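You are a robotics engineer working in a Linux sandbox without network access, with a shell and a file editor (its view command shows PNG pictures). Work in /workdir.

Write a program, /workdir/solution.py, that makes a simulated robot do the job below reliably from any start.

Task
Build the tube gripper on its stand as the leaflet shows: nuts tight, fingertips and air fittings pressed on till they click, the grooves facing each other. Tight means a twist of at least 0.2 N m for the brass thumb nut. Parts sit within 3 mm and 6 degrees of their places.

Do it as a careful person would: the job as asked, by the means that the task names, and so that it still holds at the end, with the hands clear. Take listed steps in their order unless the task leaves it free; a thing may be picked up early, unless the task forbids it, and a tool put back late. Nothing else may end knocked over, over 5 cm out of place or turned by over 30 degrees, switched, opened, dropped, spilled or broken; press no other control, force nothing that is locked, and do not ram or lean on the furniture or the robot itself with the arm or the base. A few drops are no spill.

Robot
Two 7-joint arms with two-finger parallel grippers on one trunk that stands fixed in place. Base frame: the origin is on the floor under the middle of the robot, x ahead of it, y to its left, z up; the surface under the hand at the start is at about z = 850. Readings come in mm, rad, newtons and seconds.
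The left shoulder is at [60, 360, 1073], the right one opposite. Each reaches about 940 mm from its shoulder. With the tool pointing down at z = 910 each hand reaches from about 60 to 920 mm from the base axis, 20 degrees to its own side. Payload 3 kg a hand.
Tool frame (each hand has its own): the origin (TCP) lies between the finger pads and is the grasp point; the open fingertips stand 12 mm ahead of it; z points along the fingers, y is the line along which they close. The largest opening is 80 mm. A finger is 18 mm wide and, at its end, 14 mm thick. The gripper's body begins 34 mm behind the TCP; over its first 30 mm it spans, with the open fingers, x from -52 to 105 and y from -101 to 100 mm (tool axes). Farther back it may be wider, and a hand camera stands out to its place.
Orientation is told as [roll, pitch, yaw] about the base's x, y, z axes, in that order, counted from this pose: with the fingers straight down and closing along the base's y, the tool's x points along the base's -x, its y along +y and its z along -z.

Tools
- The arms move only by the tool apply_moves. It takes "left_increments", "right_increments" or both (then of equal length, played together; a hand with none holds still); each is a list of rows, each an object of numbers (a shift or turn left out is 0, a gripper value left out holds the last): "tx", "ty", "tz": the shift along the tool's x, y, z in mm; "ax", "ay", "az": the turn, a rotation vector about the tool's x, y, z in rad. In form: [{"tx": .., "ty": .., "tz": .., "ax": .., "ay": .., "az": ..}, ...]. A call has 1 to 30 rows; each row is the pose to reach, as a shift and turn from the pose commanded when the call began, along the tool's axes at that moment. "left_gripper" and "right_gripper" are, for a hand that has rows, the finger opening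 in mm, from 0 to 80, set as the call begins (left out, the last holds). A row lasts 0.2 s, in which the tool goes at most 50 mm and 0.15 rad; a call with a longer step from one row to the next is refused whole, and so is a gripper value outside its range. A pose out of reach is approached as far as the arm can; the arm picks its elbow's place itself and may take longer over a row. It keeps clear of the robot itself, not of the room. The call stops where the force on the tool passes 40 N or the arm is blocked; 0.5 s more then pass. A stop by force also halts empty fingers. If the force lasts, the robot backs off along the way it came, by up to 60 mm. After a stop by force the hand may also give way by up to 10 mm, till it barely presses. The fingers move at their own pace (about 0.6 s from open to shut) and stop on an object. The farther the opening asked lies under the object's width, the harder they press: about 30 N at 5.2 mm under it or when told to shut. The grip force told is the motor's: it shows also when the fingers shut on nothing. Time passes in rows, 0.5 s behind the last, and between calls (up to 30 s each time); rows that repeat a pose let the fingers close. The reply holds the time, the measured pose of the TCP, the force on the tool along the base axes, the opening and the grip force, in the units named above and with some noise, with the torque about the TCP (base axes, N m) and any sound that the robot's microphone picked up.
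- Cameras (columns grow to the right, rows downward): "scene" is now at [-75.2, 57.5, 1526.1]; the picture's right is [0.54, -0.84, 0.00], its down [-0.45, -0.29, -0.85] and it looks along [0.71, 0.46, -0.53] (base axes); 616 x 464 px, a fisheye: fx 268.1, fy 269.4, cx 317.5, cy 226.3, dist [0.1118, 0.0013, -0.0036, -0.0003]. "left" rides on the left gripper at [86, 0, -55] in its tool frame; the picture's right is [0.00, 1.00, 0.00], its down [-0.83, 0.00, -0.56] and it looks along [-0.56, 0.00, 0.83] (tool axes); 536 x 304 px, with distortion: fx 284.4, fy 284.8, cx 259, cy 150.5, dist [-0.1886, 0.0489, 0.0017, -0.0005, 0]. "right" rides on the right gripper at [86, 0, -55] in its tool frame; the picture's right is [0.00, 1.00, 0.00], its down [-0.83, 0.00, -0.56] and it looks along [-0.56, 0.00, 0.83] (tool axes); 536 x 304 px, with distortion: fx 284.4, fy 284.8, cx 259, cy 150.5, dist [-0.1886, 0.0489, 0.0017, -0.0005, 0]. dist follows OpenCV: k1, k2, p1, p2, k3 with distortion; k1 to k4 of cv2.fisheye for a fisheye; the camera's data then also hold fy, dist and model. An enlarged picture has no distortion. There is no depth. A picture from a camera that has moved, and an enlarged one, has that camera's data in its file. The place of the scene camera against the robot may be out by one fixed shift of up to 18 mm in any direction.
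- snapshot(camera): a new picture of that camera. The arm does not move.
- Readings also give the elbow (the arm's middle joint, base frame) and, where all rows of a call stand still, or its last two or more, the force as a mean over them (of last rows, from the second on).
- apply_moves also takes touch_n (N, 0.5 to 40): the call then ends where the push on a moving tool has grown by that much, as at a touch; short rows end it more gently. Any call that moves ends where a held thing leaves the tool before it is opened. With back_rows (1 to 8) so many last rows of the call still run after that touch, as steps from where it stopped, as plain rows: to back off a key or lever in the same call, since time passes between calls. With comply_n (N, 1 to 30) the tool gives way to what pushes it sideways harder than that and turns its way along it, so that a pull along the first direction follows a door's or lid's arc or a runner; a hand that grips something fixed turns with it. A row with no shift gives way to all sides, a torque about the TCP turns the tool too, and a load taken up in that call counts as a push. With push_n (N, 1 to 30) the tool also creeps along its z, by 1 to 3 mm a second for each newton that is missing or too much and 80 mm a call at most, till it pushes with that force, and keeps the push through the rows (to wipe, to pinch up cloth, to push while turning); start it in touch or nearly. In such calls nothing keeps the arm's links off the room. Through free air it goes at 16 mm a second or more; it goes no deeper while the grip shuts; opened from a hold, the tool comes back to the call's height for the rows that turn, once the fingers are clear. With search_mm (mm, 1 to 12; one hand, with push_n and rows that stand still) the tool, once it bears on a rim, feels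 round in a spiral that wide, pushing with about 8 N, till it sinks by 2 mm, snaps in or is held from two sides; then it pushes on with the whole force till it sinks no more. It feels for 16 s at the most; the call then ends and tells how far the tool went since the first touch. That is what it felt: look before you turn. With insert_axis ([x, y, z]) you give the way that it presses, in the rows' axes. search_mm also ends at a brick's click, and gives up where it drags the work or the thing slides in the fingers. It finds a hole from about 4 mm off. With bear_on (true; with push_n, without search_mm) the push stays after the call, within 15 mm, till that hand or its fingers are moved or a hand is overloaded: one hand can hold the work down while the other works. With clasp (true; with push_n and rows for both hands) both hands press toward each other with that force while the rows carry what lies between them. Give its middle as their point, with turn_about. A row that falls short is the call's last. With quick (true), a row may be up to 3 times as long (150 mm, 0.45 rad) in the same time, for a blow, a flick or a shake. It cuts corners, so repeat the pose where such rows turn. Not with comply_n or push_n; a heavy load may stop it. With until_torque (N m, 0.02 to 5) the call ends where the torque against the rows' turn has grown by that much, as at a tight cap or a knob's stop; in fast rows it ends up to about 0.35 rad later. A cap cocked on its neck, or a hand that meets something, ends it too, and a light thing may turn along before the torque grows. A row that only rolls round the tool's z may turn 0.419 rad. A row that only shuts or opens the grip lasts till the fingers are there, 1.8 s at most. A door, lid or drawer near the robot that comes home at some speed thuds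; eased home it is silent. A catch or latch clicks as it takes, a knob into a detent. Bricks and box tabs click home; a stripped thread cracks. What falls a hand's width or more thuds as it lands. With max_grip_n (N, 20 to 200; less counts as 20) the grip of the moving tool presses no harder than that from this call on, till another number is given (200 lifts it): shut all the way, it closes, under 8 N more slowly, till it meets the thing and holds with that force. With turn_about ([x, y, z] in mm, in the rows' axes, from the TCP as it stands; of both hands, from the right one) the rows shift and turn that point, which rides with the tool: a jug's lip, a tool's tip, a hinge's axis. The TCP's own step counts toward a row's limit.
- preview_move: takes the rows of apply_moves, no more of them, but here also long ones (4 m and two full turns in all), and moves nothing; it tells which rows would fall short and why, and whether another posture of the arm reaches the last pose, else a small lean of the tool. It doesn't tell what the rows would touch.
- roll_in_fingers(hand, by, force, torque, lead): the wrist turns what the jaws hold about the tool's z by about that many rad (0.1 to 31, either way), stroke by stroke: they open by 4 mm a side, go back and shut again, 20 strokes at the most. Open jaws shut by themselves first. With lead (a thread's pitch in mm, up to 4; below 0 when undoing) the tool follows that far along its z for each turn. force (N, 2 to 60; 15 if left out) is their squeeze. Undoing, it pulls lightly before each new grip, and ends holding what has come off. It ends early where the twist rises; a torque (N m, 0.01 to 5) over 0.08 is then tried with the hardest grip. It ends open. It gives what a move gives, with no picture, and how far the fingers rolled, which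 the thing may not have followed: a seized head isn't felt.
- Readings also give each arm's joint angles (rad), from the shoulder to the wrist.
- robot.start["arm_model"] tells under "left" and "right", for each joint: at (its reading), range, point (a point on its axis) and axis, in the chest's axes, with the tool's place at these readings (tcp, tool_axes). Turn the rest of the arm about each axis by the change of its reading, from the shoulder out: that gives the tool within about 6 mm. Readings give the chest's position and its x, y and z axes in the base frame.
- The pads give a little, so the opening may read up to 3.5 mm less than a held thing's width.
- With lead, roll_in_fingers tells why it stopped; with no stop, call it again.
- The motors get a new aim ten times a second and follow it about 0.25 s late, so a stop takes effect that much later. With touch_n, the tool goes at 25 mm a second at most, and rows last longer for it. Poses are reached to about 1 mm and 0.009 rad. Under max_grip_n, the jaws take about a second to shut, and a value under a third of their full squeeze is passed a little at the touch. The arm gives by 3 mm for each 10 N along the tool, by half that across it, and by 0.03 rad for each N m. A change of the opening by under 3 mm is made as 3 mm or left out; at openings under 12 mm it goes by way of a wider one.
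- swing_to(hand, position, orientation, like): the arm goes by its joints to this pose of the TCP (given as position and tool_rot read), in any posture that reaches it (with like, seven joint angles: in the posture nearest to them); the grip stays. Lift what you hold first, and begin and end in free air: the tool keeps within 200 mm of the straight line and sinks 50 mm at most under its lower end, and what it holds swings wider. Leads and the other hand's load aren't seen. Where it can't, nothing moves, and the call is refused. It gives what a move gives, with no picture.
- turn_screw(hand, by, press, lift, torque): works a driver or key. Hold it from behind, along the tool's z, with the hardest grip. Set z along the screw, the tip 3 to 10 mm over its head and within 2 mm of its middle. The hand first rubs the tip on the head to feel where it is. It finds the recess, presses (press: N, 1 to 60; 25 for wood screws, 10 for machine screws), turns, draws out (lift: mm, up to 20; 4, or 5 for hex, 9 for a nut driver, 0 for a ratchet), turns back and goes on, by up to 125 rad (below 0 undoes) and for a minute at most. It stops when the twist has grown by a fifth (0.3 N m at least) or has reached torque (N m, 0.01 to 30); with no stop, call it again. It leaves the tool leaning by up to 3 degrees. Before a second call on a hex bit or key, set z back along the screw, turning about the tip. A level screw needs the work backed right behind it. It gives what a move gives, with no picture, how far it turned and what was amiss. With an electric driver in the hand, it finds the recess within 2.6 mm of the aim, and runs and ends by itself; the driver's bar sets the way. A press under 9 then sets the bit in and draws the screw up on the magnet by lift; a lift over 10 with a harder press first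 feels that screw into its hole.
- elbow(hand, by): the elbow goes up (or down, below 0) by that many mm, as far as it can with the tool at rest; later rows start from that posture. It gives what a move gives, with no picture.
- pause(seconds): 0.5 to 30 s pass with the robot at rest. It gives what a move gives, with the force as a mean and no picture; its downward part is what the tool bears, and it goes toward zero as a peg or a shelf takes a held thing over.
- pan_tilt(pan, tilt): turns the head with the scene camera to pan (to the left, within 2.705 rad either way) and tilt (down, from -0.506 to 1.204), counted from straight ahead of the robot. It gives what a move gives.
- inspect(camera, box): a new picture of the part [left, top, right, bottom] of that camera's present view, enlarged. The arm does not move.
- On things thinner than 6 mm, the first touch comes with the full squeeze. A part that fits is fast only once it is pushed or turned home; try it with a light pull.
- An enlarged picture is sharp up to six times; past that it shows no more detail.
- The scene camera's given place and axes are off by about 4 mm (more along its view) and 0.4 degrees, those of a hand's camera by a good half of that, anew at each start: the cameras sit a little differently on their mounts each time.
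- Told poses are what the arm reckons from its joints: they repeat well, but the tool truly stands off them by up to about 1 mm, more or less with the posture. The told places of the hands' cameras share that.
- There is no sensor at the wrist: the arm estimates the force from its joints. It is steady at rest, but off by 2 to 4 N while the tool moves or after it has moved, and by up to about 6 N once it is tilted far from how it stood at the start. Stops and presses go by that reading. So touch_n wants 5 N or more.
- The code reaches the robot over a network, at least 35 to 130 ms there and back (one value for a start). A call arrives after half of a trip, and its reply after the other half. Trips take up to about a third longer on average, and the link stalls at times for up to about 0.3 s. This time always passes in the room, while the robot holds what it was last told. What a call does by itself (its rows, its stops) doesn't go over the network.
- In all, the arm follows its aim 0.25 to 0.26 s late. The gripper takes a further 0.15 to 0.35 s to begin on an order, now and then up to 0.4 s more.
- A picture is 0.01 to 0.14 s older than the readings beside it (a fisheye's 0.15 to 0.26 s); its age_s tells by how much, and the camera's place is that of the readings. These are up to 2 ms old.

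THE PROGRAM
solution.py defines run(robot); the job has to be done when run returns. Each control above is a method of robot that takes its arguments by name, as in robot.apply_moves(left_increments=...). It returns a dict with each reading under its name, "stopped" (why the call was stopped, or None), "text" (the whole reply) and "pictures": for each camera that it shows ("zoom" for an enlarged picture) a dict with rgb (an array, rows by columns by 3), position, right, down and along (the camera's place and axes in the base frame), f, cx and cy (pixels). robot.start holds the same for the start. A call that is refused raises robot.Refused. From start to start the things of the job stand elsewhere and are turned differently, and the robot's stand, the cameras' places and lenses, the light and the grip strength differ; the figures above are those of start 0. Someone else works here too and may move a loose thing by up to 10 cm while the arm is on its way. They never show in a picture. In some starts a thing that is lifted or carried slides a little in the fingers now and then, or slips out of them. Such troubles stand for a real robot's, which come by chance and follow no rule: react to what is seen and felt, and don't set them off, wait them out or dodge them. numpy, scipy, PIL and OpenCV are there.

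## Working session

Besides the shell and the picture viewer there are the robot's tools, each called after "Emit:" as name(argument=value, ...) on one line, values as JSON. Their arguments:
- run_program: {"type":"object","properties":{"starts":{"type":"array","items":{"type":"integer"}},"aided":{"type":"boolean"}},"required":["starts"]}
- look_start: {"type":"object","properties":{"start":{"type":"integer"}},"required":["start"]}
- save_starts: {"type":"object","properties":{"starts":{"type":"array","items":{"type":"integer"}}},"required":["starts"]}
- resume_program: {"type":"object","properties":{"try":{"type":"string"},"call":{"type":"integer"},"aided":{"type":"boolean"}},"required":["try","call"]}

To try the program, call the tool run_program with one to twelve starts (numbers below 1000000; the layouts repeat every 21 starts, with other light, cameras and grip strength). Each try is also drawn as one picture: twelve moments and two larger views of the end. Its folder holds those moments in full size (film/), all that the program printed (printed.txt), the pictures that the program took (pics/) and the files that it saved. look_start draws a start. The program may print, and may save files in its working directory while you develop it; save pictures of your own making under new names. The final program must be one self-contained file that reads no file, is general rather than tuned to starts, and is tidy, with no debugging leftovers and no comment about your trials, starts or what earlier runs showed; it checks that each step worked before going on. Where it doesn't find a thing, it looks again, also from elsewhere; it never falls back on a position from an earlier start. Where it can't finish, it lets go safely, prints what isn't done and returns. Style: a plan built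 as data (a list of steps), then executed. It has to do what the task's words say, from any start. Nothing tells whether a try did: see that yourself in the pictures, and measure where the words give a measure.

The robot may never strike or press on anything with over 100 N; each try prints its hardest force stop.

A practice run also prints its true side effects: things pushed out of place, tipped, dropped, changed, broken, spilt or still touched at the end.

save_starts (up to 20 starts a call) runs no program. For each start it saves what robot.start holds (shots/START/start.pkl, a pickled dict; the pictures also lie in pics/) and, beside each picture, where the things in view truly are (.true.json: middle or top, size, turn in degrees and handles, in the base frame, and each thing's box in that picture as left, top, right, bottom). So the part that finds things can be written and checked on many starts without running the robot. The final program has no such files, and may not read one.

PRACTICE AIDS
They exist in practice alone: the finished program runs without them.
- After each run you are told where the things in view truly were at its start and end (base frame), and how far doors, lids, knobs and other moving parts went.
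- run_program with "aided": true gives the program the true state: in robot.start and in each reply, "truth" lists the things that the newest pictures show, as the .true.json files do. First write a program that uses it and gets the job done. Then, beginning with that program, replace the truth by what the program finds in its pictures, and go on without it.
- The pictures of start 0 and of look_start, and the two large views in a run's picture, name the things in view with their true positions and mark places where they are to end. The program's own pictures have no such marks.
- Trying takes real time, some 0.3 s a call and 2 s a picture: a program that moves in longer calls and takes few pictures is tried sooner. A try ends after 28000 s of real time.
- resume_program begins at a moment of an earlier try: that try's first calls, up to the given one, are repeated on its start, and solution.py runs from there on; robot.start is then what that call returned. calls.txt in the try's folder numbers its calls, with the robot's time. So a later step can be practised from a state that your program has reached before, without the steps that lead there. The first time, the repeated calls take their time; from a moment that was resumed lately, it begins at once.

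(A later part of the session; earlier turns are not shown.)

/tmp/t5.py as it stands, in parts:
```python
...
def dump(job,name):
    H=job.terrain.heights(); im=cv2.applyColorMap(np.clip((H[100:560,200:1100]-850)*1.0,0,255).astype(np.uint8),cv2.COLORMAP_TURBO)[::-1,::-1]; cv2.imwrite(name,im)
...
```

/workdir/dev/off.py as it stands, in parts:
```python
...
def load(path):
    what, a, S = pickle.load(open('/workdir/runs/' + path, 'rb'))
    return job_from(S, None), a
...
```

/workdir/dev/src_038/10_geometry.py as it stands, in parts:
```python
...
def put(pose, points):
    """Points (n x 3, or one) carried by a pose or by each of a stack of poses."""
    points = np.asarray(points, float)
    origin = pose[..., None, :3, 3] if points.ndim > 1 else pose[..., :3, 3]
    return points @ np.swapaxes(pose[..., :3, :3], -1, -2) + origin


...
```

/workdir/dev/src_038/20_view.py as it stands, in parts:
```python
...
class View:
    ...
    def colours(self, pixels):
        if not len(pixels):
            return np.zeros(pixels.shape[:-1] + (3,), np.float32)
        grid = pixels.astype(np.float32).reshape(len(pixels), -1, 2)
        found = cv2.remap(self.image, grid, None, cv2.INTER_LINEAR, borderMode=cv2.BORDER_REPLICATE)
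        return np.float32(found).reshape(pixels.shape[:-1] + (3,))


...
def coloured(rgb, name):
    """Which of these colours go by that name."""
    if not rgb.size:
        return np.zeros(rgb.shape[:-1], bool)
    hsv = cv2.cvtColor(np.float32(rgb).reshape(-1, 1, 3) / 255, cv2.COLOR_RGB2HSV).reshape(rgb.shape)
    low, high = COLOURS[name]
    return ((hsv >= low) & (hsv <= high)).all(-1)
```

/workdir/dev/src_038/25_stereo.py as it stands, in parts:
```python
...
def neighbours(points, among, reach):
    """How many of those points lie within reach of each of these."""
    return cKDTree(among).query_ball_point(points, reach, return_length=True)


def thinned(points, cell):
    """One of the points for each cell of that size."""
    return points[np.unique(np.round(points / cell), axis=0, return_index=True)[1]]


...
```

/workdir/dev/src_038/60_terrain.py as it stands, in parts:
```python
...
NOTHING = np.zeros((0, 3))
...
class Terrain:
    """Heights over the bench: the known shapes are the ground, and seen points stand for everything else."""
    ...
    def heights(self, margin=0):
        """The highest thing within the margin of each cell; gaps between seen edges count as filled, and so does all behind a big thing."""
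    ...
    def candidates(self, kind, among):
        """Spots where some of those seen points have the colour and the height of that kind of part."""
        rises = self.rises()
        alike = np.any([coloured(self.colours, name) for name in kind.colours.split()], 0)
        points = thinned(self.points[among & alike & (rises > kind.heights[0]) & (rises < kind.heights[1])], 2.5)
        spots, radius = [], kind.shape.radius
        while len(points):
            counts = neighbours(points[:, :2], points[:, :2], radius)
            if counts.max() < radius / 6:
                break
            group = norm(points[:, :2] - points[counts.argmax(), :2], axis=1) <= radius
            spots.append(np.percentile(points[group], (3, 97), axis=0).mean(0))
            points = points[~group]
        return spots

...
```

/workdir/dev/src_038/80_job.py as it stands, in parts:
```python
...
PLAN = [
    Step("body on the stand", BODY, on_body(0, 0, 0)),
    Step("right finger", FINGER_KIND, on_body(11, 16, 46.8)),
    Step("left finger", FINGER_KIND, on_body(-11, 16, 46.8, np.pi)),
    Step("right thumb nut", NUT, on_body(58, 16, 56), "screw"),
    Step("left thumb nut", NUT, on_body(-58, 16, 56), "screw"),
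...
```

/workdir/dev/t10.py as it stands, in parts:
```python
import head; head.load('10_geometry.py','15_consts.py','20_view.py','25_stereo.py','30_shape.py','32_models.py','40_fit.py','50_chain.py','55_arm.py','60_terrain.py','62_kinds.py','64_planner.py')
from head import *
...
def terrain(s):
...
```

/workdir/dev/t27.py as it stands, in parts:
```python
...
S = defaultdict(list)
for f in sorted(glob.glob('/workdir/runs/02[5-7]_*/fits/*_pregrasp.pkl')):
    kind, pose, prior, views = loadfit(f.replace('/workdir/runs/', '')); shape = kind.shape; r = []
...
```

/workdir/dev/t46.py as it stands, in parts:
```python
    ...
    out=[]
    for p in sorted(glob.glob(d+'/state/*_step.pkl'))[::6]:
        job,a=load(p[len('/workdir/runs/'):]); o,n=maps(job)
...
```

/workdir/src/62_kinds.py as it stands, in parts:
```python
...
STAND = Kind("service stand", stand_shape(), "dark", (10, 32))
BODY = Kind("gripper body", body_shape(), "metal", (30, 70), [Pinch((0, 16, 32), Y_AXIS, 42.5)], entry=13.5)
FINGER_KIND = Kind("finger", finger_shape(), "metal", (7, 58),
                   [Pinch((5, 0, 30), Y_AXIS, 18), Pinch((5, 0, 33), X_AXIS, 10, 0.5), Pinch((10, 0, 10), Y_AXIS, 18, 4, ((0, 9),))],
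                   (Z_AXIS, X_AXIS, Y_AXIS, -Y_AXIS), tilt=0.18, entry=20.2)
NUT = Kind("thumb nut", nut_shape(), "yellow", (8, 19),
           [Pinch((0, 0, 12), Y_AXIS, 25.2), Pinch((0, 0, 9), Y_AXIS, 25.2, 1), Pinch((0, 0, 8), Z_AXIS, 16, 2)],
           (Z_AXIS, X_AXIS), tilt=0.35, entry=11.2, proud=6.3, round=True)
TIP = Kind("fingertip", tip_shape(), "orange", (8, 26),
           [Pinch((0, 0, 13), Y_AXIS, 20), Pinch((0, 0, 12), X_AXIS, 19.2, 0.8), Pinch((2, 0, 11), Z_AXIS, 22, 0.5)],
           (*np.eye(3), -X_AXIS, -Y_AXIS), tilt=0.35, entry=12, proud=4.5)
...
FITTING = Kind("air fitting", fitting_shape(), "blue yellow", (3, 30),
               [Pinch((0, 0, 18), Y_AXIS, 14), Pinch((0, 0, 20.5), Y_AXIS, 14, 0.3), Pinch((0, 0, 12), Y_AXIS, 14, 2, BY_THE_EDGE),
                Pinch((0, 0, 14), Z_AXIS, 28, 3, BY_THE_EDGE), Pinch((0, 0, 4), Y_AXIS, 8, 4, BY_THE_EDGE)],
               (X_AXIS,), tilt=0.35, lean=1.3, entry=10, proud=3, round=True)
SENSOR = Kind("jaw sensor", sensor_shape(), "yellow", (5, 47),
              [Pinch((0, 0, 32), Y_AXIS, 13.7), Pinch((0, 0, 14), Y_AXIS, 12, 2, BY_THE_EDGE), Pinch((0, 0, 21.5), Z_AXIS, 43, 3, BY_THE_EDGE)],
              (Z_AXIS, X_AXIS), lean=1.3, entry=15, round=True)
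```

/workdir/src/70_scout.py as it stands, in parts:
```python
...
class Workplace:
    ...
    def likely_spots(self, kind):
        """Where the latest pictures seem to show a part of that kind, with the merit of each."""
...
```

```bash
cd /workdir; cat src/00_head.py src/10_geometry.py src/15_consts.py src/20_view.py src/55_arm.py src/62_kinds.py; cat /tmp/a3.py; cat dev/off.py
```

```text
"""Builds the tube gripper on its stand.

The hand cameras map the bench by stereo and find each part by fitting a model of its edges. A planner picks the arm and
the grasp, and puts a part down on the way where it has to be turned or passed on. Lengths are in mm, angles in rad.
"""
from contextlib import suppress
from dataclasses import dataclass, replace
from functools import cached_property, reduce
from itertools import islice, product

import cv2
import numpy as np
from numpy.lib.stride_tricks import sliding_window_view
from numpy.linalg import inv, norm
from scipy import ndimage
from scipy.linalg import block_diag
from scipy.spatial import ConvexHull, cKDTree
from scipy.spatial.transform import Rotation
# ---------------------------------------------------------------- poses (4 x 4 matrices, mm)

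DOWN = np.diag([-1.0, 1.0, -1.0])
X_AXIS, Y_AXIS, Z_AXIS = np.eye(3)


def frame(shift=(0, 0, 0), turn=(0, 0, 0)):
    """The pose with this shift and rotation vector; stacks of either give a stack of poses."""
    shift, turn = np.broadcast_arrays(np.asarray(shift, float), np.asarray(turn, float))
    pose = np.zeros(shift.shape[:-1] + (4, 4))
    pose[..., :3, :3] = Rotation.from_rotvec(turn.reshape(-1, 3).copy()).as_matrix().reshape(shift.shape[:-1] + (3, 3))
    pose[..., :3, 3] = shift
    pose[..., 3, 3] = 1
    return pose


def spin(axis, angle):
    return frame(turn=np.multiply.outer(angle, axis))


def from_axes(x, y, z, origin=(0, 0, 0)):
    u, _, vt = np.linalg.svd(np.column_stack([x, y, z]))
    pose = frame(origin)
    pose[:3, :3] = u @ vt
    return pose


def from_reading(position, angles):
    return from_axes(*(Rotation.from_euler("xyz", angles).as_matrix() @ DOWN).T, position)


def to_angles(pose):
    return Rotation.from_matrix(pose[:3, :3] @ DOWN).as_euler("xyz")


def put(pose, points):
    """Points (n x 3, or one) carried by a pose or by each of a stack of poses."""
    points = np.asarray(points, float)
    origin = pose[..., None, :3, 3] if points.ndim > 1 else pose[..., :3, 3]
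    return points @ np.swapaxes(pose[..., :3, :3], -1, -2) + origin


def turn_of(pose):
    turns = Rotation.from_matrix(pose[..., :3, :3].reshape(-1, 3, 3)).as_rotvec()
    return turns.reshape(pose.shape[:-2] + (3,))


def moved(pose, shift):
    """The pose shifted along the base axes."""
    return frame(shift) @ pose


def unit(vectors):
    vectors = np.asarray(vectors, float)
    return vectors / np.maximum(norm(vectors, axis=-1, keepdims=True), 1e-9)


def between(a, b, share):
    """The pose (or poses) that share of the way from a to b."""
    step = inv(a) @ b
    return a @ frame(np.multiply.outer(share, step[:3, 3]), np.multiply.outer(share, turn_of(step)))


def heading(vector):
    return np.arctan2(vector[1], vector[0])


def tipped_to(pose, own_axis, direction):
    """The pose turned about its origin, by the shortest way, till own_axis lies along direction."""
    axis = pose[:3, :3] @ own_axis
    cross = np.cross(axis, direction)
    result = spin(unit(cross), np.arctan2(norm(cross), axis @ direction)) @ pose
    result[:3, 3] = pose[:3, 3]
    return result
# ---------------------------------------------------------------- colours, heights and the hand's camera

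COLOURS = {  # lowest and highest hue (degrees), saturation and value
    "orange": ((5, 0.5, 0.15), (31, 1, 1)),
    "yellow": ((31, 0.45, 0.1), (85, 1, 1)),
    "green": ((120, 0.13, 0.15), (190, 0.7, 0.8)),
    "blue": ((200, 0.34, 0.1), (240, 1, 1)),
    "metal": ((0, 0, 0.2), (360, 0.3, 1)),
    "dark": ((0, 0, 0), (360, 0.4, 0.55)),
}
TABLE, BOARD = 851.0, 859.0  # heights of the bench and of the kit's board, as the arms reckon them
CAMERA = from_axes((0, 1, 0), (-0.8268, 0, -0.5625), (-0.5625, 0, 0.8268), (85.7, 0, -55.2))  # in the tool's frame
# ---------------------------------------------------------------- pictures

class View:
    """A picture without distortion, its camera's pose, and the solids (the hand's own fingers) that hide part of it."""

    def __init__(self, picture, correction=np.eye(4), blinds=()):
        self.pose = from_axes(picture["right"], picture["down"], picture["along"], picture["position"]) @ correction
        self.focal, self.centre = picture["f"], np.array([picture["cx"], picture["cy"]])
        self.size = np.array(picture["rgb"].shape[1::-1])
        self.image = cv2.GaussianBlur(np.uint8(picture["rgb"]), (0, 0), 0.7)
        self.blinds = blinds

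    @property
    def eye(self):
        return self.pose[:3, 3]

    def pixels(self, points):
        local = (points - self.eye) @ self.pose[:3, :3]
        return self.focal * local[..., :2] / np.maximum(local[..., 2:], 1) + self.centre

    def scale(self, points):
        """Pixels to the millimetre at these points."""
        return self.focal / np.maximum((points - self.eye) @ self.pose[:3, 2], 1)

    def rays(self, pixels):
        return (pixels - self.centre) / self.focal @ self.pose[:3, :2].T + self.pose[:3, 2]

    def on_level(self, pixels, height):
        rays = self.rays(pixels)
        return self.eye + rays * ((height - self.eye[2]) / rays[..., 2])[..., None]

    def shows(self, points):
        pixels = self.pixels(points)
        return ((pixels > 4) & (pixels < self.size - 5)).all(-1) & ~hidden(points, self.eye, self.blinds)

    def colours(self, pixels):
        if not len(pixels):
            return np.zeros(pixels.shape[:-1] + (3,), np.float32)
        grid = pixels.astype(np.float32).reshape(len(pixels), -1, 2)
        found = cv2.remap(self.image, grid, None, cv2.INTER_LINEAR, borderMode=cv2.BORDER_REPLICATE)
        return np.float32(found).reshape(pixels.shape[:-1] + (3,))


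def hull(corners):
    """The planes (outward normal, offset) of the convex solid round these corners."""
    planes = ConvexHull(corners).equations
    return planes[np.unique(planes.round(3), axis=0, return_index=True)[1]]


def hidden(points, eye, solids):
    """Which points the eye cannot see because one of the convex solids is in the way; both may be stacked."""
    result = np.zeros(points.shape[:-1], bool)
    for planes in solids:
        here = points @ planes[:, :3].T + planes[:, 3] + 0.1
        there = (eye @ planes[:, :3].T + planes[:, 3] + 0.1)[..., None, :]
        cut = here / (here - there + 1e-9)
        enters = np.where(here > 0, np.where(there < 0, cut, 2), 0).max(-1)
        leaves = np.where((there > 0) & (here <= 0), cut, 1).min(-1)
        result |= enters < leaves
    return result


def coloured(rgb, name):
    """Which of these colours go by that name."""
    if not rgb.size:
        return np.zeros(rgb.shape[:-1], bool)
    hsv = cv2.cvtColor(np.float32(rgb).reshape(-1, 1, 3) / 255, cv2.COLOR_RGB2HSV).reshape(rgb.shape)
    low, high = COLOURS[name]
    return ((hsv >= low) & (hsv <= high)).all(-1)
# ---------------------------------------------------------------- one arm with its hand and camera

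class Arm:
    def __init__(self, robot, side):
        start = robot.start
        self.robot, self.side, self.reading = robot, side, start
        self.chain = Chain(start["arm_model"][side], from_axes(*start["chest axes"], start["chest position"]))
        self.lens = start["pictures"][side]
        self.offset, self.correction = np.zeros(3), np.eye(4)
        self.clicked, self.misses = False, []  # in the present step: whether a click was heard, and the poses at which something failed
        self.home = from_reading((420, np.sign(self.chain.shoulder[1]) * 470, 1200), (0, 0, 0))

    @property
    def pose(self):
        return from_reading(self.offset + self.reading[self.side + "_position"], self.reading[self.side + "_tool_rot"])

    @property
    def gap(self):
        return self.reading[self.side + "_finger_gap"]

    @property
    def joints(self):
        return np.array(self.reading[self.side + "_joint angles"])

    @property
    def push(self):
        """The force with which the hand bears down."""
        return self.reading[self.side + "_wrist_force"][2]

    @property
    def holding(self):
        return self.gap > 4 and self.reading[self.side + "_grasp_force"] > 10

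    def at(self, pose, within):
        """Whether the hand is within so many mm of the pose, and turned to match."""
        miss = inv(self.pose) @ pose
        return norm(miss[:3, 3]) < within and norm(turn_of(miss)) < within / 50

    def rows(self, steps, jaws=None, **options):
        """Play one call of steps, each a pose in the tool's present frame; tells why it was stopped, if it was."""
        rows = [dict(zip(("tx", "ty", "tz", "ax", "ay", "az"), [*step[:3, 3].tolist(), *turn_of(step).tolist()])) for step in steps]
        if jaws is not None:
            options[self.side + "_gripper"] = float(np.clip(jaws, 0, 80))
        self.reading = self.robot.apply_moves(**{self.side + "_increments": rows}, **options)
        self.clicked |= any(sound in self.reading["text"].partition("heard:")[2] for sound in ("snap", "click"))
        return self.reading["stopped"]

    def follow(self, poses, stride=40, **options):
        """Go through the poses along straight lines, stride mm a row."""
        route = [self.pose]
        for pose in poses:
            step = inv(route[-1]) @ pose
            count = int(max(norm(step[:3, 3]) / stride, norm(turn_of(step)) / 0.13)) + 1
            route.extend(between(route[-1], pose, np.arange(1, count + 1) / count))
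        route = np.array(route + route[-1:])
        for first in range(0, len(route) - 1, 22):
            stopped = self.rows(inv(route[first]) @ route[first + 1:first + 23], **options)
            if stopped:
                return stopped

    def settle(self, pose):
        """Go to a pose near by, and make up for what the arm falls short of it."""
        for _ in range(3):
            if self.follow([pose], 15) or self.at(pose, 0.3):
                break

    def lift(self, height):
        self.follow([moved(self.pose, height * Z_AXIS)], 15)

    def jaws(self, gap):
        self.rows([np.eye(4)] * 3, gap)

    def roll(self, angle, pace=0.38, **options):
        """Turn the hand about its own axis, by pace a row."""
        count = int(abs(angle) / pace) + 1
        return self.rows(spin(Z_AXIS, angle * np.arange(1, count + 1) / count), **options)

    def swing(self, pose):
        """Go to the pose by the joints, which also brings them back to their easiest posture."""
        like = self.chain.solve(pose[None])[0][0]
        if np.abs(self.joints - like).max() > 0.4 or not self.at(pose, 10):
            with suppress(self.robot.Refused):
                self.robot.swing_to(hand=self.side, position=pose[:3, 3].tolist(), orientation=to_angles(pose).tolist(), like=like.tolist())
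            self.reading = self.robot.pause(seconds=0.5)
            say('swung', self.side, self.joints)  # dev

    def unlock(self):
        """Bend the elbow again if it has been stretched straight."""
        if self.joints[3] < 0.45:
            say('HOP unlock', self.joints)  # dev
            self.swing(moved(self.pose, 40 * unit(self.chain.shoulder - self.pose[:3, 3]) + 15 * Z_AXIS))

    def picture(self, middle, zoom):
        """An enlarged picture of the camera's view about that pixel."""
        size = np.array(self.lens["rgb"].shape[1::-1])
        half = size / 2 / np.clip(zoom, 1, 6)
        middle = np.clip(middle, half, size - half)
        box = np.concatenate([middle - half, middle + half]).round().astype(int).tolist()
        picture = self.robot.inspect(camera=self.side, box=box)["pictures"]["zoom"]
        self.offset = self.offset + picture["position"] - put(self.pose, CAMERA[:3, 3])
        return View(picture, self.correction, pads_shape(self.gap).solids_at(self.pose))

    def look(self, point, radius):
        """An enlarged picture of what lies within radius of the point."""
        local = put(inv(self.pose @ CAMERA @ self.correction), point)
        flat = local[:2] / local[2]
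        bend = 1 + self.lens["dist"][0] * (flat @ flat) + self.lens["dist"][1] * (flat @ flat) ** 2
        middle = self.lens["f"] * bend * flat + (self.lens["cx"], self.lens["cy"])
        return self.picture(middle, self.lens["rgb"].shape[0] / 2 / (self.lens["f"] * radius / local[2]))

    def calibrate(self):
        """Find how the camera sits on its mount from where it sees the hand's own pads; tells whether it saw them well."""
        self.correction = np.eye(4)
        self.jaws(80)
        views = [self.look(put(self.pose, (0, side * 45, 1)), 16) for side in (-1, 1)]
        for view in views:
            view.pose, view.blinds = CAMERA, ()
        pads = pads_shape(self.gap)
        guesses = frame(np.array(list(product((-4.5, -1.5, 1.5, 4.5), (-4.5, -1.5, 1.5, 4.5), range(-9, 10, 3)))) @ CAMERA[:3, :3].T)
        fit = best_fit(pads, guesses, views, slack=(3, 3, 3, 0.003, 0.003, 0.003))
        say('calibrate', fit.share)  # dev
        if fit.sure:
            self.correction = inv(fit.pose @ CAMERA) @ CAMERA
        return fit.share > 0.72
# ---------------------------------------------------------------- the kinds of part

def round_the_clock(count):
    return spin(Z_AXIS, np.arange(count) * 2 * np.pi / count)


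def with_up(direction):
    """A turn that makes this direction of a part point up."""
    return tipped_to(np.eye(4), unit(direction), Z_AXIS) if unit(direction)[2] > -0.999 else spin(Y_AXIS, np.pi)


def depth_in(points, solids):
    """How deep each point lies in the solids; below 0 outside."""
    return np.max([-(points @ planes[:, :3].T + planes[:, 3]).max(-1) for planes in solids], 0)


@dataclass
class Pinch:
    """A way to hold a part: closing along that direction through that point, which lies at one of the spots (x, z) of the pads."""
    point: tuple
    closing: np.ndarray
    width: float
    drawback: float = 0
    spots: tuple = ((0, 2), (0, 6), (0, 9), (-4, 5), (4, 5), (-4, 9), (4, 9))


@dataclass
class Kind:
    name: str
    shape: Shape
    colours: str  # of its most telling edges
    heights: tuple  # between which most of those stand above the ground
    pinches: tuple = ()
    rests: tuple = (Z_AXIS,)  # its directions that may point up when it is put down
    tilt: float = 0  # let go at this tilt, it still settles on such a rest
    lean: float = 0.02  # the most that the hand may lean when it sets the part in its place
    entry: float = 0  # how far it goes onto or into its place
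    proud: float = 0  # how far short of its place it stops till it is made fast
    round: bool = False

    @property
    def tumbles(self):
        return self.round or len(self.rests) > 1

    @property
    def core(self):
        """A point well inside it."""
        return self.pinches[0].point

    @cached_property
    def turns(self):
        """The ways in which it may be found lying."""
        if not self.tumbles:
            return round_the_clock(72)
        if self.round:
            ups = [(np.sin(angle), 0, np.cos(angle)) for angle in np.radians(np.arange(0, 181, 15))]
        else:
            ups = [up for up in product((-1, -0.41, 0, 0.41, 1), repeat=3) if np.abs(up).max() == 1 and (0 in up or np.abs(up).min() == 1)]
        return np.concatenate([round_the_clock(36) @ with_up(up) for up in ups])

    @cached_property
    def grasps(self):
        """The hand's poses on the part, the widths there, and their drawbacks."""
        grasps = []
        for pinch in self.pinches:
            hand = np.vstack([FINGERS + (pinch.width + 4) * SPREAD, HAND[norm(HAND, axis=1) < 2 * self.shape.radius + 15]])
            for (x, z), side in product(pinch.spots, (1,) if self.round and not pinch.closing[2] else (1, -1)):
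                y, across = side * pinch.closing, np.roll(pinch.closing, 1)
                turns = from_axes(across, y, np.cross(across, y), pinch.point) @ spin(Y_AXIS, np.radians(np.arange(0, 360, 5)))
                tools = turns @ frame((-x, 0, -z))
                free = [depth_in(put(tool, hand), self.shape.solids).max() < -1.2 for tool in tools]
                grasps += [(tool, pinch.width, pinch.drawback + (x / 8) ** 2 + ((z - 2) / 10) ** 2) for tool in tools[free]]
        return tuple(map(np.array, zip(*grasps)))

    def alike(self, pose):
        """The poses that look the same as this one."""
        if not self.round:
            return pose[None]
        return pose @ spin(Z_AXIS, heading(pose[2, :2]) if abs(pose[2, 2]) < 0.995 else 0) @ round_the_clock(24)

    def resting(self, turns, spot):
        """The part in these turns, with its middle over the spot and its lowest corner on it."""
        poses = turns.copy()
        poses[..., :3, 3] += spot - put(turns, self.shape.middle)
        poses[..., 2, 3] += spot[2] - put(poses, self.shape.corners)[..., 2].min(-1)
        return poses

    def top(self, pose):
        """The point over the middle of the part at that pose, level with its highest corner."""
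        return np.append(put(pose, self.shape.middle)[:2], put(pose, self.shape.corners)[:, 2].max())

    def behind(self, pose, way):
        """The point from which fingertips can push the part at that pose along the way."""
        core = put(pose, self.core)
        level = max(core[2] - 0.2 * (self.top(pose) - core)[2], put(pose, self.shape.corners)[:, 2].min() + 3.5)
        spots = np.append(core[:2], level) - np.outer(np.arange(2 * self.shape.radius), unit(way))
        return spots[depth_in(put(inv(pose), spots), self.shape.solids) > -19][-1]

    def recognise(self, views, spot, span, floors, thorough):
        """The best fit of the part, lying on one of the floors within span of the spot; if not thorough, only on its rests and ends."""
        shape, ups = self.shape, np.unique([*self.rests] + [Z_AXIS, -Z_AXIS] * self.tumbles, axis=0)
        searches = [(round_the_clock(1 if self.round and up[2] else 36) @ with_up(up), 2) for up in ups] + [(self.turns, 7)] * thorough
        guesses = np.concatenate([likely_poses(shape, self.resting(turns, np.append(spot[:2], floor)), view, span, count)
                                  for (turns, count), floor, view in product(searches, floors, views[:1 + thorough])])
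        options = dict(reaches=np.array([2.5, 1.8, 1.2, 0.8, 0.6]) * max(1, shape.radius / 30), play=0.4 + shape.radius / 100)
        fit = best_fit(shape, guesses, views, **options)
        if thorough:
            own = fit.pose[:3, :3].T
            fit = best_fit(shape, nudged(shape, fit.pose, 1.5 * own, [*0.15 * own, *np.pi * own]), views, **options)
        return fit


BOARD_SHAPE = board_shape()
STAND = Kind("service stand", stand_shape(), "dark", (10, 32))
BODY = Kind("gripper body", body_shape(), "metal", (30, 70), [Pinch((0, 16, 32), Y_AXIS, 42.5)], entry=13.5)
FINGER_KIND = Kind("finger", finger_shape(), "metal", (7, 58),
                   [Pinch((5, 0, 30), Y_AXIS, 18), Pinch((5, 0, 33), X_AXIS, 10, 0.5), Pinch((10, 0, 10), Y_AXIS, 18, 4, ((0, 9),))],
                   (Z_AXIS, X_AXIS, Y_AXIS, -Y_AXIS), tilt=0.18, entry=20.2)
NUT = Kind("thumb nut", nut_shape(), "yellow", (8, 19),
           [Pinch((0, 0, 12), Y_AXIS, 25.2), Pinch((0, 0, 9), Y_AXIS, 25.2, 1), Pinch((0, 0, 8), Z_AXIS, 16, 2)],
           (Z_AXIS, X_AXIS), tilt=0.35, entry=11.2, proud=6.3, round=True)
TIP = Kind("fingertip", tip_shape(), "orange", (8, 26),
           [Pinch((0, 0, 13), Y_AXIS, 20), Pinch((0, 0, 12), X_AXIS, 19.2, 0.8), Pinch((2, 0, 11), Z_AXIS, 22, 0.5)],
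           (*np.eye(3), -X_AXIS, -Y_AXIS), tilt=0.35, entry=12, proud=4.5)
BY_THE_EDGE = (0, 9), (-7, 9), (7, 9)  # spots of the pads for a rod that lies close to something
FITTING = Kind("air fitting", fitting_shape(), "blue yellow", (3, 30),
               [Pinch((0, 0, 18), Y_AXIS, 14), Pinch((0, 0, 20.5), Y_AXIS, 14, 0.3), Pinch((0, 0, 12), Y_AXIS, 14, 2, BY_THE_EDGE),
                Pinch((0, 0, 14), Z_AXIS, 28, 3, BY_THE_EDGE), Pinch((0, 0, 4), Y_AXIS, 8, 4, BY_THE_EDGE)],
               (X_AXIS,), tilt=0.35, lean=1.3, entry=10, proud=3, round=True)
SENSOR = Kind("jaw sensor", sensor_shape(), "yellow", (5, 47),
              [Pinch((0, 0, 32), Y_AXIS, 13.7), Pinch((0, 0, 14), Y_AXIS, 12, 2, BY_THE_EDGE), Pinch((0, 0, 21.5), Z_AXIS, 43, 3, BY_THE_EDGE)],
              (Z_AXIS, X_AXIS), lean=1.3, entry=15, round=True)
import sys; sys.path.insert(0,'/workdir/dev')
from off import *
for st in ('0880','0918'):
    job,a = load('041_start115/state/%s_step.pkl'%st)
    t=job.terrain; P=t.points; near=norm(P[:,:2]-(383,-1),axis=1)<14
    print(st,len(P[near]),np.percentile(P[near][:,2],(0,25,50,75,100)) if near.any() else None, coloured(t.colours[near],'yellow').sum(), (t.loose()&near).sum())
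    ok=near&coloured(t.colours,'yellow')&(t.rises()>5)&(t.rises()<47); print(' thinned',len(thinned(P[ok],2.5)),'need',SENSOR.shape.radius/6)
    print([c.round() for c in t.candidates(SENSOR,np.ones(len(P),bool)) if norm(c[:2]-(383,-1))<40])
views=job.scans[-1]; h=views[0].eye[2]-TABLE
P,C=cloud_of(views,.45*h,3*h); near=norm(P[:,:2]-(383,-1),axis=1)<14
print(len(P),near.sum(),P[near][:5],C[near][:5])
im=views[0].image.copy()
for u in views[0].pixels(P).round().astype(int): im[u[1],u[0]]=(255,0,255)
cv2.imwrite('/tmp/m.png',cv2.resize(im[...,::-1],None,fx=2,fy=2,interpolation=cv2.INTER_NEAREST))
print(cv2.cvtColor(np.float32(views[0].image[25:50:4,360:392:4])/255,cv2.COLOR_RGB2HSV)[...,1].round(2))
import sys, pickle, numpy as np
OFFLINE = True
exec(compile(open('/workdir/solution.py').read(), 'solution.py', 'exec'))
def load(path):
    what, a, S = pickle.load(open('/workdir/runs/' + path, 'rb'))
    return job_from(S, None), a
KINDS = {k.name: k for k in (BODY, FINGER_KIND, NUT, TIP, FITTING, SENSOR)}
def loadfit(path):
    what, name, pose, prior, small, _ = pickle.load(open('/workdir/runs/' + path, 'rb'))
    return KINDS[name], pose, prior, [view_from(t) for t in small]
def pr(kind, f, tag=''):
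    print(tag, 'share %.2f score %.0f col %.2f' % (f.share, f.score, f.colour), put(f.pose, kind.shape.middle).round(1), f.pose[2, :3], 'low %.1f' % put(f.pose, kind.shape.corners)[:, 2].min(), 'yaw %.1f' % np.degrees(heading(f.pose[:3, 0])))
def why(job, step, pose):
    kind = step.kind; G, W, D = kind.grasps; place = job.work @ step.place
    for name, poses, lean, skew in (('take', kind.alike(pose), STEEPEST, .5), ('seat', moved(kind.alike(place), kind.proud * Z_AXIS), kind.lean, .05)):
        c = hand_costs(job.arms, job.terrain, kind, poses, lean, skew)
        for arm, ca in zip(job.arms, c):
            i, j = np.nonzero(np.isfinite(ca)); T = poses[i] @ G[j]
            ang = sorted({(int(round(np.degrees(heading(-t[:3, 0])) / 15) * 15), int(round(np.degrees(np.arccos(min(1, -t[2, 2])) * np.sign(t[2, 0] + 1e-6)) / 5) * 5)) for t in T})
            by = {}
            for h, s in ang: by.setdefault(h, []).append(s)
            print(name, arm.side, len(i), 'min %.1f' % ca.min(), {h: (s[0], s[-1]) for h, s in by.items()} if len(by) < 12 else 'many')
def plan(job, step, pose, early=False):
    spots = job.terrain.free_spots(put(job.board, (-205, 0, 0)) * (1, 0, 1), step.kind.shape.radius)
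    m = choose_move(job.arms, job.terrain, step.kind, pose, job.work @ step.place, islice(spots, 3), early)
    print('none') if m is None else show_move(step.kind, m)
    return m
def detail(job, step, pose, n=14, lean=1.3):
    kind = step.kind; G, W, D = kind.grasps; S = kind.alike(pose); t = job.terrain
    T = (S[:, None] @ G).reshape(-1, 4, 4); Wd = np.tile(W, len(S))
    ok = (-T[:, 2, 2] > np.cos(lean)) & (np.abs(T[:, 2, 1]) < .5); T, Wd = T[ok], Wd[ok]
    f = np.concatenate([t.above(put(T[i:i+200], FINGERS + Wd[i:i+200, None, None] * SPREAD), TIGHT) - TIGHT / 2 for i in range(0, len(T), 200)])
    h = np.concatenate([t.above(put(T[i:i+200], HAND), TIGHT + 7) - (TIGHT + 7) / 2 for i in range(0, len(T), 200)])
    for arm in job.arms:
        keep = np.argsort(-np.minimum(f, h))[:600]
        ang, room = arm.chain.solve(T[keep]); wr = t.above(arm.chain.wrist(ang), 45)
        print(arm.side); c = 0; seen = set()
        for k, a, r, w in zip(keep, ang, room, wr):
            key = (int(round(np.degrees(heading(-T[k][:3, 0])))), int(round(np.degrees(np.arccos(min(1, -T[k][2, 2])) * np.sign(T[k][2, 0] + 1e-6)))))
            if r < 0 or key in seen: continue
            seen.add(key); c += 1
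            print('  head/slant', key, 'w', Wd[k], 'tcp', T[k][:3, 3].round(), 'fingers %.1f hand %.1f room %.2f wrist %.0f' % (f[k], h[k], r, w), a)
            if c >= n: break
```

```bash
cd /workdir; ls runs | tail -22; ls runs/041_start115; ls runs/041_start115/state; head -c 1500 runs/041_start115/result.txt 2>/dev/null; cat dev/odd.sh; cat dev/log.sh
```

```text
038_start97
039_start97
040_start100
040_start101
040_start102
040_start103
040_start105
040_start106
040_start133
040_start139
040_start98
040_start99
041_start107
041_start108
041_start109
041_start110
041_start111
041_start113
041_start114
041_start115
041_start116
041_start117
calls.txt
film
film.png
fits
log.txt
pics
printed.txt
solution.py
state
terrain_0092.png
terrain_1011.png
terrain_1128.png
0107_step.pkl
0148_step.pkl
0175_over.pkl
0180_step.pkl
0206_over.pkl
0210_step.pkl
0274_over.pkl
0278_step.pkl
0308_over.pkl
0446_step.pkl
0479_over.pkl
0616_step.pkl
0661_over.pkl
0673_step.pkl
0734_over.pkl
0748_step.pkl
0778_over.pkl
0797_step.pkl
0861_over.pkl
0880_step.pkl
0914_over.pkl
0918_step.pkl
1161_over.pkl
#!/bin/bash
for d in /workdir/runs/$1_start*; do n=$(basename $d); echo "## $n"; W=${W:-130} /workdir/dev/log.sh $n "ASTRAY|UNSURE|PUT BACK|HOP|by way|NO MOVE|BLOCKED|thud|survey|FAILED|Stopped|no viewp|blocked|hardest|dragged|crack" | awk '!/survey/ || c++' | head -${N:-25}; done
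#!/bin/bash
# log.sh folder [pattern]
sed -E 's/stopped in row [0-9]+ \((left|right) hand\): the force on the tool changed by as much as was asked; the commanded pose now lies on the row.s line, as far along as the tool got/TOUCH/; s/; the commanded pose is now the measured one//; s/ +/ /g; s/service stand //; s/col 1.00 //; s/share //; s/\[ /[/g' /workdir/runs/$1/log.txt /workdir/runs/$1/printed.txt | grep -E "${2:-.}" | cut -c1-${W:-170}
```

```bash
cd /workdir; ls runs/041_start115/fits | sed -n 1,400p | tr '\n' ' ' | cut -c1-2500; grep -n "def show" -A22 dev/hooks.py | head -60
```

```text
0107_examine.jpg 0118_examine.jpg 0118_examine.pkl 0124_pregrasp.jpg 0124_pregrasp.pkl 0133_in.jpg 0133_in.pkl 0158_examine.jpg 0158_examine.pkl 0161_pregrasp.jpg 0161_pregrasp.pkl 0170_work.jpg 0172_in.jpg 0172_in.pkl 0180_seat.jpg 0180_seat.pkl 0180_work.jpg 0190_examine.jpg 0190_examine.pkl 0193_pregrasp.jpg 0193_pregrasp.pkl 0201_work.jpg 0203_in.jpg 0203_in.pkl 0210_seat.jpg 0210_seat.pkl 0210_work.jpg 0219_examine.jpg 0219_examine.pkl 0222_pregrasp.jpg 0222_pregrasp.pkl 0239_examine.jpg 0239_examine.pkl 0257_examine.jpg 0257_examine.pkl 0261_pregrasp.jpg 0261_pregrasp.pkl 0270_work.jpg 0272_in.jpg 0272_in.pkl 0278_seat.jpg 0278_seat.pkl 0278_work.jpg 0291_examine.jpg 0291_examine.pkl 0294_pregrasp.jpg 0294_pregrasp.pkl 0303_work.jpg 0305_in.jpg 0305_in.pkl 0313_seat.jpg 0313_seat.pkl 0313_work.jpg 0321_nut.jpg 0321_nut.pkl 0341_nut.jpg 0341_nut.pkl 0361_nut.jpg 0361_nut.pkl 0381_nut.jpg 0381_nut.pkl 0401_nut.jpg 0401_nut.pkl 0421_nut.jpg 0421_nut.pkl 0441_nut.jpg 0441_nut.pkl 0456_examine.jpg 0456_examine.pkl 0465_pregrasp.jpg 0465_pregrasp.pkl 0474_work.jpg 0476_in.jpg 0476_in.pkl 0484_seat.jpg 0484_seat.pkl 0484_work.jpg 0492_nut.jpg 0492_nut.pkl 0512_nut.jpg 0512_nut.pkl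 0532_nut.jpg 0532_nut.pkl 0552_nut.jpg 0552_nut.pkl 0572_nut.jpg 0572_nut.pkl 0591_nut.jpg 0591_nut.pkl 0611_nut.jpg 0611_nut.pkl 0626_examine.jpg 0626_examine.pkl 0629_pregrasp.jpg 0629_pregrasp.pkl 0646_examine.jpg 0646_examine.pkl 0649_pregrasp.jpg 0649_pregrasp.pkl 0657_work.jpg 0659_in.jpg 0659_in.pkl 0686_examine.jpg 0686_examine.pkl 0690_pregrasp.jpg 0690_pregrasp.pkl 0699_in.jpg 0699_in.pkl 0717_examine.jpg 0717_examine.pkl 0720_pregrasp.jpg 0720_pregrasp.pkl 0729_work.jpg 0731_in.jpg 0731_in.pkl 0761_examine.jpg 0761_examine.pkl 0764_pregrasp.jpg 0764_pregrasp.pkl 0773_work.jpg 0775_in.jpg 0775_in.pkl 0808_examine.jpg 0808_examine.pkl 0811_pregrasp.jpg 0811_pregrasp.pkl 0820_in.jpg 0820_in.pkl 0838_examine.jpg 0838_examine.pkl 0847_pregrasp.jpg 0847_pregrasp.pkl 0856_work.jpg 0858_in.jpg 0858_in.pkl 0891_examine.jpg 0891_examine.pkl 0900_pregrasp.jpg 0900_pregrasp.pkl 0909_work.jpg 0911_in.jpg 0911_in.pkl 0918_seat.jpg 0918_seat.pkl 0918_work.jpg 0928_examine.jpg 0928_examine.pkl 1026_examine.jpg 1026_examine.pkl 1035_examine.jpg 1035_examine.pkl 1045_examine.jpg 1045_examine.pkl 1138_examine.jpg 1138_examine.pkl 1147_pregrasp.jpg 1147_pregrasp.pkl 1156_work.jpg 1158_in.jpg 1158_in.pkl 1165_seat.jpg 1165_seat.pkl 1165_work.jpg 
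29:def show(what, kind, fit, views, prior=None):
30-    mid = put(fit.pose, kind.shape.middle)
31-    txt = '%s %s share %.2f score %.0f col %.2f at %s up %s low %.1f' % (what, kind.name, fit.share, fit.score, fit.colour, mid.round(1), fit.pose[2, :3], put(fit.pose, kind.shape.corners)[:, 2].min())
32-    if prior is not None: txt += ' d %s %s deg' % (mid - put(prior, kind.shape.middle), np.degrees(turn_of(fit.pose @ inv(prior))).round(1))
33-    say(txt + ('' if fit.sure else ' UNSURE'))
34-    os.makedirs('fits', exist_ok=True)
35-    ims = [cv2.copyMakeBorder(i, 0, 304 - i.shape[0], 0, 536 - i.shape[1], 0) for i in (overlay(kind.shape, fit.pose, v) for v in views)]
36-    im = np.hstack(ims); cv2.putText(im, '%d %s %.2f' % (DEV['calls'], what, fit.share), (4, 16), 0, .55, (255, 255, 0), 1)
37-    cv2.imwrite('fits/%04d_%s.jpg' % (DEV['calls'], what.split()[0]), im[..., ::-1])
38-    if KEEP_VIEWS:
39-        small = [(v.pose, v.focal, v.centre, v.image, v.blinds) for v in views]
40-        pickle.dump((what, kind.name, fit.pose, prior, small, kind.shape if kind.name == STAND.name else None), open('fits/%04d_%s.pkl' % (DEV['calls'], what.split()[0]), 'wb'), protocol=4) if kind.name != STAND.name else None
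41-KEEP_VIEWS = True
42:def show_move(kind, move):
43-    a, b = move.source @ move.grasp, move.target @ move.grasp
44-    ang = lambda T: np.degrees([np.arccos(min(1, -T[2, 2])) * np.sign(T[2, 0] + 1e-6), heading(-T[:3, 0])]).round()
45-    say('move', move.arm.side, 'final' if move.final else 'rest', 'width', move.width, 'tcp in part', move.grasp[:3, 3].round(1), 'pick', ang(a), 'put', ang(b), 'to', move.target[:3, 3].round(), 'up', move.target[2, :3],
46-        'cpu %.0f mem %d' % (time.process_time() - DEV['t0'], resource.getrusage(0).ru_maxrss / 1024))
47-def keep(name, job):
48-    H = job.terrain.heights(); im = cv2.applyColorMap(np.clip((H - 850) * 1.5, 0, 255).astype(np.uint8), cv2.COLORMAP_TURBO)[::-1, ::-1]
49-    cv2.imwrite('%s_%04d.png' % (name, DEV['calls']), im)
50-def state_of(job):
51-    return dict(board=job.board, work=job.work, built=vars(job.built), surveys=job.surveys, points=job.terrain.points.astype(np.float32), colours=job.terrain.colours.astype(np.float32),
52-                scans=[[(v.pose, v.focal, v.centre, v.image, v.blinds) for v in vs] for vs in job.scans[:1] + job.scans[1:][-1:]],
53-                arms=[dict(chain=vars(a.chain), lens=a.lens, offset=a.offset, correction=a.correction, home=a.home, side=a.side, reading={k: v for k, v in a.reading.items() if k != 'pictures'}) for a in job.arms])
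54-def view_from(t):
55-    v = View.__new__(View); v.pose, v.focal, v.centre, im, v.blinds = t; v.image = im; v.size = np.array(im.shape[1::-1]); return v
56-def job_from(S, robot):
57-    job = Job.__new__(Job); job.robot = robot; job.terrain = Terrain(); job.terrain.add(S['points'], S['colours'])
58-    job.board, job.work, job.surveys = S['board'], S['work'], S['surveys']; job.built = Shape(1); vars(job.built).update(S['built'])
59-    job.work_lost = False; job.slid_to = []; job.scans = [[view_from(t) for t in vs] for vs in S['scans']]; job.arms = []
60-    for A in S['arms']:
61-        a = Arm.__new__(Arm); vars(a).update(A); a.clicked = False; a.misses = []; a.chain = Chain.__new__(Chain); vars(a.chain).update(A["chain"]); a.chain.low[3] = Chain.BENT_ELBOW; a.robot = robot; job.arms.append(a)
62-    job.map_ground(); return job
63-def checkpoint(job, what, *a):
64-    if not CHECKPOINTS: return
```

```bash
cd /workdir; cat > /tmp/a4.py <<'EOF'
import sys, glob, os; sys.path.insert(0,'/workdir/dev')
from off import *
def cands(t, kind, among, div=6, grow=0):
    rises = t.rises()
    alike = np.any([coloured(t.colours, name) for name in kind.colours.split()], 0)
    ok = among & (rises > kind.heights[0]) & (rises < kind.heights[1])
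    if grow and (ok & alike).any():
        sel = ok.copy(); sel[ok] = neighbours(t.points[ok], t.points[ok & alike], grow[0]) >= grow[1]
        sel |= ok & alike
    else: sel = ok & alike
    points = thinned(t.points[sel], 2.5)
    spots, radius = [], kind.shape.radius
    while len(points):
        counts = neighbours(points[:, :2], points[:, :2], radius)
        if counts.max() < radius / div: break
        group = norm(points[:, :2] - points[counts.argmax(), :2], axis=1) <= radius
        spots.append((np.percentile(points[group], (3, 97), axis=0).mean(0), counts.max()))
        points = points[~group]
    return spots
V = [dict(), dict(div=8), dict(grow=(3,3)), dict(grow=(4,5)), dict(grow=(5,5))]
res = []
for d in sorted(glob.glob('/workdir/runs/04[01]_*') + glob.glob('/workdir/runs/03[678]_*')):
    pre = sorted(glob.glob(d + '/fits/*_pregrasp.pkl'))
    for s in sorted(glob.glob(d + '/state/*_step.pkl')):
        n = int(os.path.basename(s)[:4]); job, a = load(s[len('/workdir/runs/'):])
        if a[0] < 3: continue
        kind = PLAN[a[0]].kind
        nxt = [p for p in pre if int(os.path.basename(p)[:4]) > n]
        if not nxt: continue
        what, name, pose, prior, *_ = pickle.load(open(nxt[0], 'rb'))
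        if name != kind.name: continue
        mid = put(prior, kind.shape.middle); t = job.terrain
        among = (np.abs(put(inv(job.board), t.points)[:, :2]) < (400, 540)).all(1)
        row = []
        for v in V:
            c = cands(t, kind, among, **v)
            hit = max([k for p, k in c if norm((p - mid)[:2]) < kind.shape.radius], default=0)
            row += [len(c), hit]
        res.append((kind.name, os.path.basename(d), n, row))
pickle.dump(res, open('/tmp/a4.pkl','wb'))
for k in (NUT, TIP, FITTING, SENSOR):
    R = np.array([r[3] for r in res if r[0] == k.name])
    print(k.name, len(R), 'need', k.shape.radius/6, 'mean cands', R[:, ::2].mean(0).round(1), 'missed', (R[:, 1::2] == 0).sum(0), 'low counts', np.sort(R[:, 1])[:8], np.sort(R[:, 5])[:8])
for r in res:
    if r[3][1] < 8: print(r)
EOF
time python /tmp/a4.py
```

```text
thumb nut 96 need 2.4875244275740847 mean cands [6.4 7.2 6.9 7.1 7.5] missed [0 0 0 0 0] low counts [12 19 24 25 31 43 45 46] [13 19 25 31 35 48 50 51]
fingertip 96 need 2.9493878837631526 mean cands [2.  2.  2.3 2.4 2.6] missed [1 1 1 1 1] low counts [ 0  5 18 23 24 26 31 32] [ 0  7 19 31 34 40 40 45]
air fitting 96 need 2.5519056060564274 mean cands [20.6 22.7 20.9 20.6 20.7] missed [1 1 0 1 1] low counts [ 0 12 13 13 13 13 14 14] [16 17 17 17 18 18 20 20]
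jaw sensor 96 need 3.671549778741639 mean cands [7.  7.6 7.2 7.1 7.1] missed [1 0 0 1 1] low counts [ 0  8 11 16 19 19 23 24] [ 8  8 17 22 23 25 30 31]
('fingertip', '040_start100', 573, [2, np.int64(5), 2, np.int64(5), 2, np.int64(7), 2, np.int64(7), 3, np.int64(11)])
('fingertip', '040_start139', 691, [3, 0, 3, 0, 3, 0, 4, 0, 4, 0])
('air fitting', '041_start114', 853, [13, 0, 13, 0, 13, np.int64(112), 13, 0, 13, 0])
('jaw sensor', '041_start115', 918, [5, 0, 6, np.int64(3), 6, np.int64(8), 5, 0, 5, 0])
real	0m45.249s
user	1m8.915s
sys	0m2.808s
```

```bash
cd /workdir; cp -r src dev/src_041; dev/e.sh <<'EOF'
sub('60_terrain.py', '''        """Spots where some of those seen points have the colour and the height of that kind of part."""
        rises = self.rises()
        alike = np.any([coloured(self.colours, name) for name in kind.colours.split()], 0)
        points = thinned(self.points[among & alike & (rises > kind.heights[0]) & (rises < kind.heights[1])], 2.5)
''', '''        """Spots where some of those seen points have the height of that kind of part, and have its colour or border on it."""
        rises = self.rises()
        among = among & (rises > kind.heights[0]) & (rises < kind.heights[1])
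        points, alike = self.points[among], np.any([coloured(self.colours[among], name) for name in kind.colours.split()], 0)
        points = thinned(points[alike | (neighbours(points, points[alike], 3) >= 3)], 2.5)
''')
EOF
python build.py; cat > /tmp/a5.py <<'EOF'
import sys, time; sys.path.insert(0,'/workdir/dev')
from off import *
print(neighbours(NOTHING, NOTHING, 3), neighbours(np.ones((2,3)), NOTHING, 3), thinned(NOTHING, 2.5).shape)
t = Terrain(); print(t.candidates(SENSOR, np.zeros(0, bool)))
for st in ('041_start115/state/0918_step.pkl', '041_start115/state/0107_step.pkl', '041_start115/state/0148_step.pkl'):
    job, a = load(st)
    for k in (STAND, BODY, FINGER_KIND, NUT, TIP, FITTING, SENSOR):
        t0 = time.process_time(); c = job.terrain.candidates(k, np.ones(len(job.terrain.points), bool))
        print(k.name, len(c), '%.2f s' % (time.process_time() - t0), end='; ')
    print()
job, a = load('041_start115/state/0918_step.pkl')
print(sorted([(round(m, 2), p.round().tolist()) for m, p in job.likely_spots(SENSOR)], reverse=True))
EOF
python /tmp/a5.py
```

```text
1990 lines
[] [0 0] (0, 3)
[]
service stand 10 0.02 s; gripper body 15 0.07 s; finger 38 0.09 s; thumb nut 2 0.00 s; fingertip 0 0.00 s; air fitting 14 0.01 s; jaw sensor 7 0.01 s; 
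service stand 13 0.02 s; gripper body 19 0.07 s; finger 54 0.12 s; thumb nut 8 0.01 s; fingertip 3 0.01 s; air fitting 20 0.01 s; jaw sensor 15 0.01 s; 
service stand 13 0.02 s; gripper body 19 0.07 s; finger 54 0.13 s; thumb nut 8 0.01 s; fingertip 3 0.01 s; air fitting 20 0.01 s; jaw sensor 16 0.01 s; 
   0     0s likely jaw sensor [(0.67, [383.0, -1.0]), (0.08, [810.0, 98.0]), (0.02, [827.0, 171.0]), (0.01, [833.0, 99.0])]
[(np.float64(0.67), [383.0, -1.0, 872.0]), (np.float64(0.08), [810.0, 98.0, 869.0]), (np.float64(0.02), [827.0, 171.0, 887.0]), (np.float64(0.01), [833.0, 99.0, 886.0]), (np.float64(0.01), [821.0, 326.0, 889.0]), (np.float64(0.01), [742.0, 110.0, 859.0])]
```

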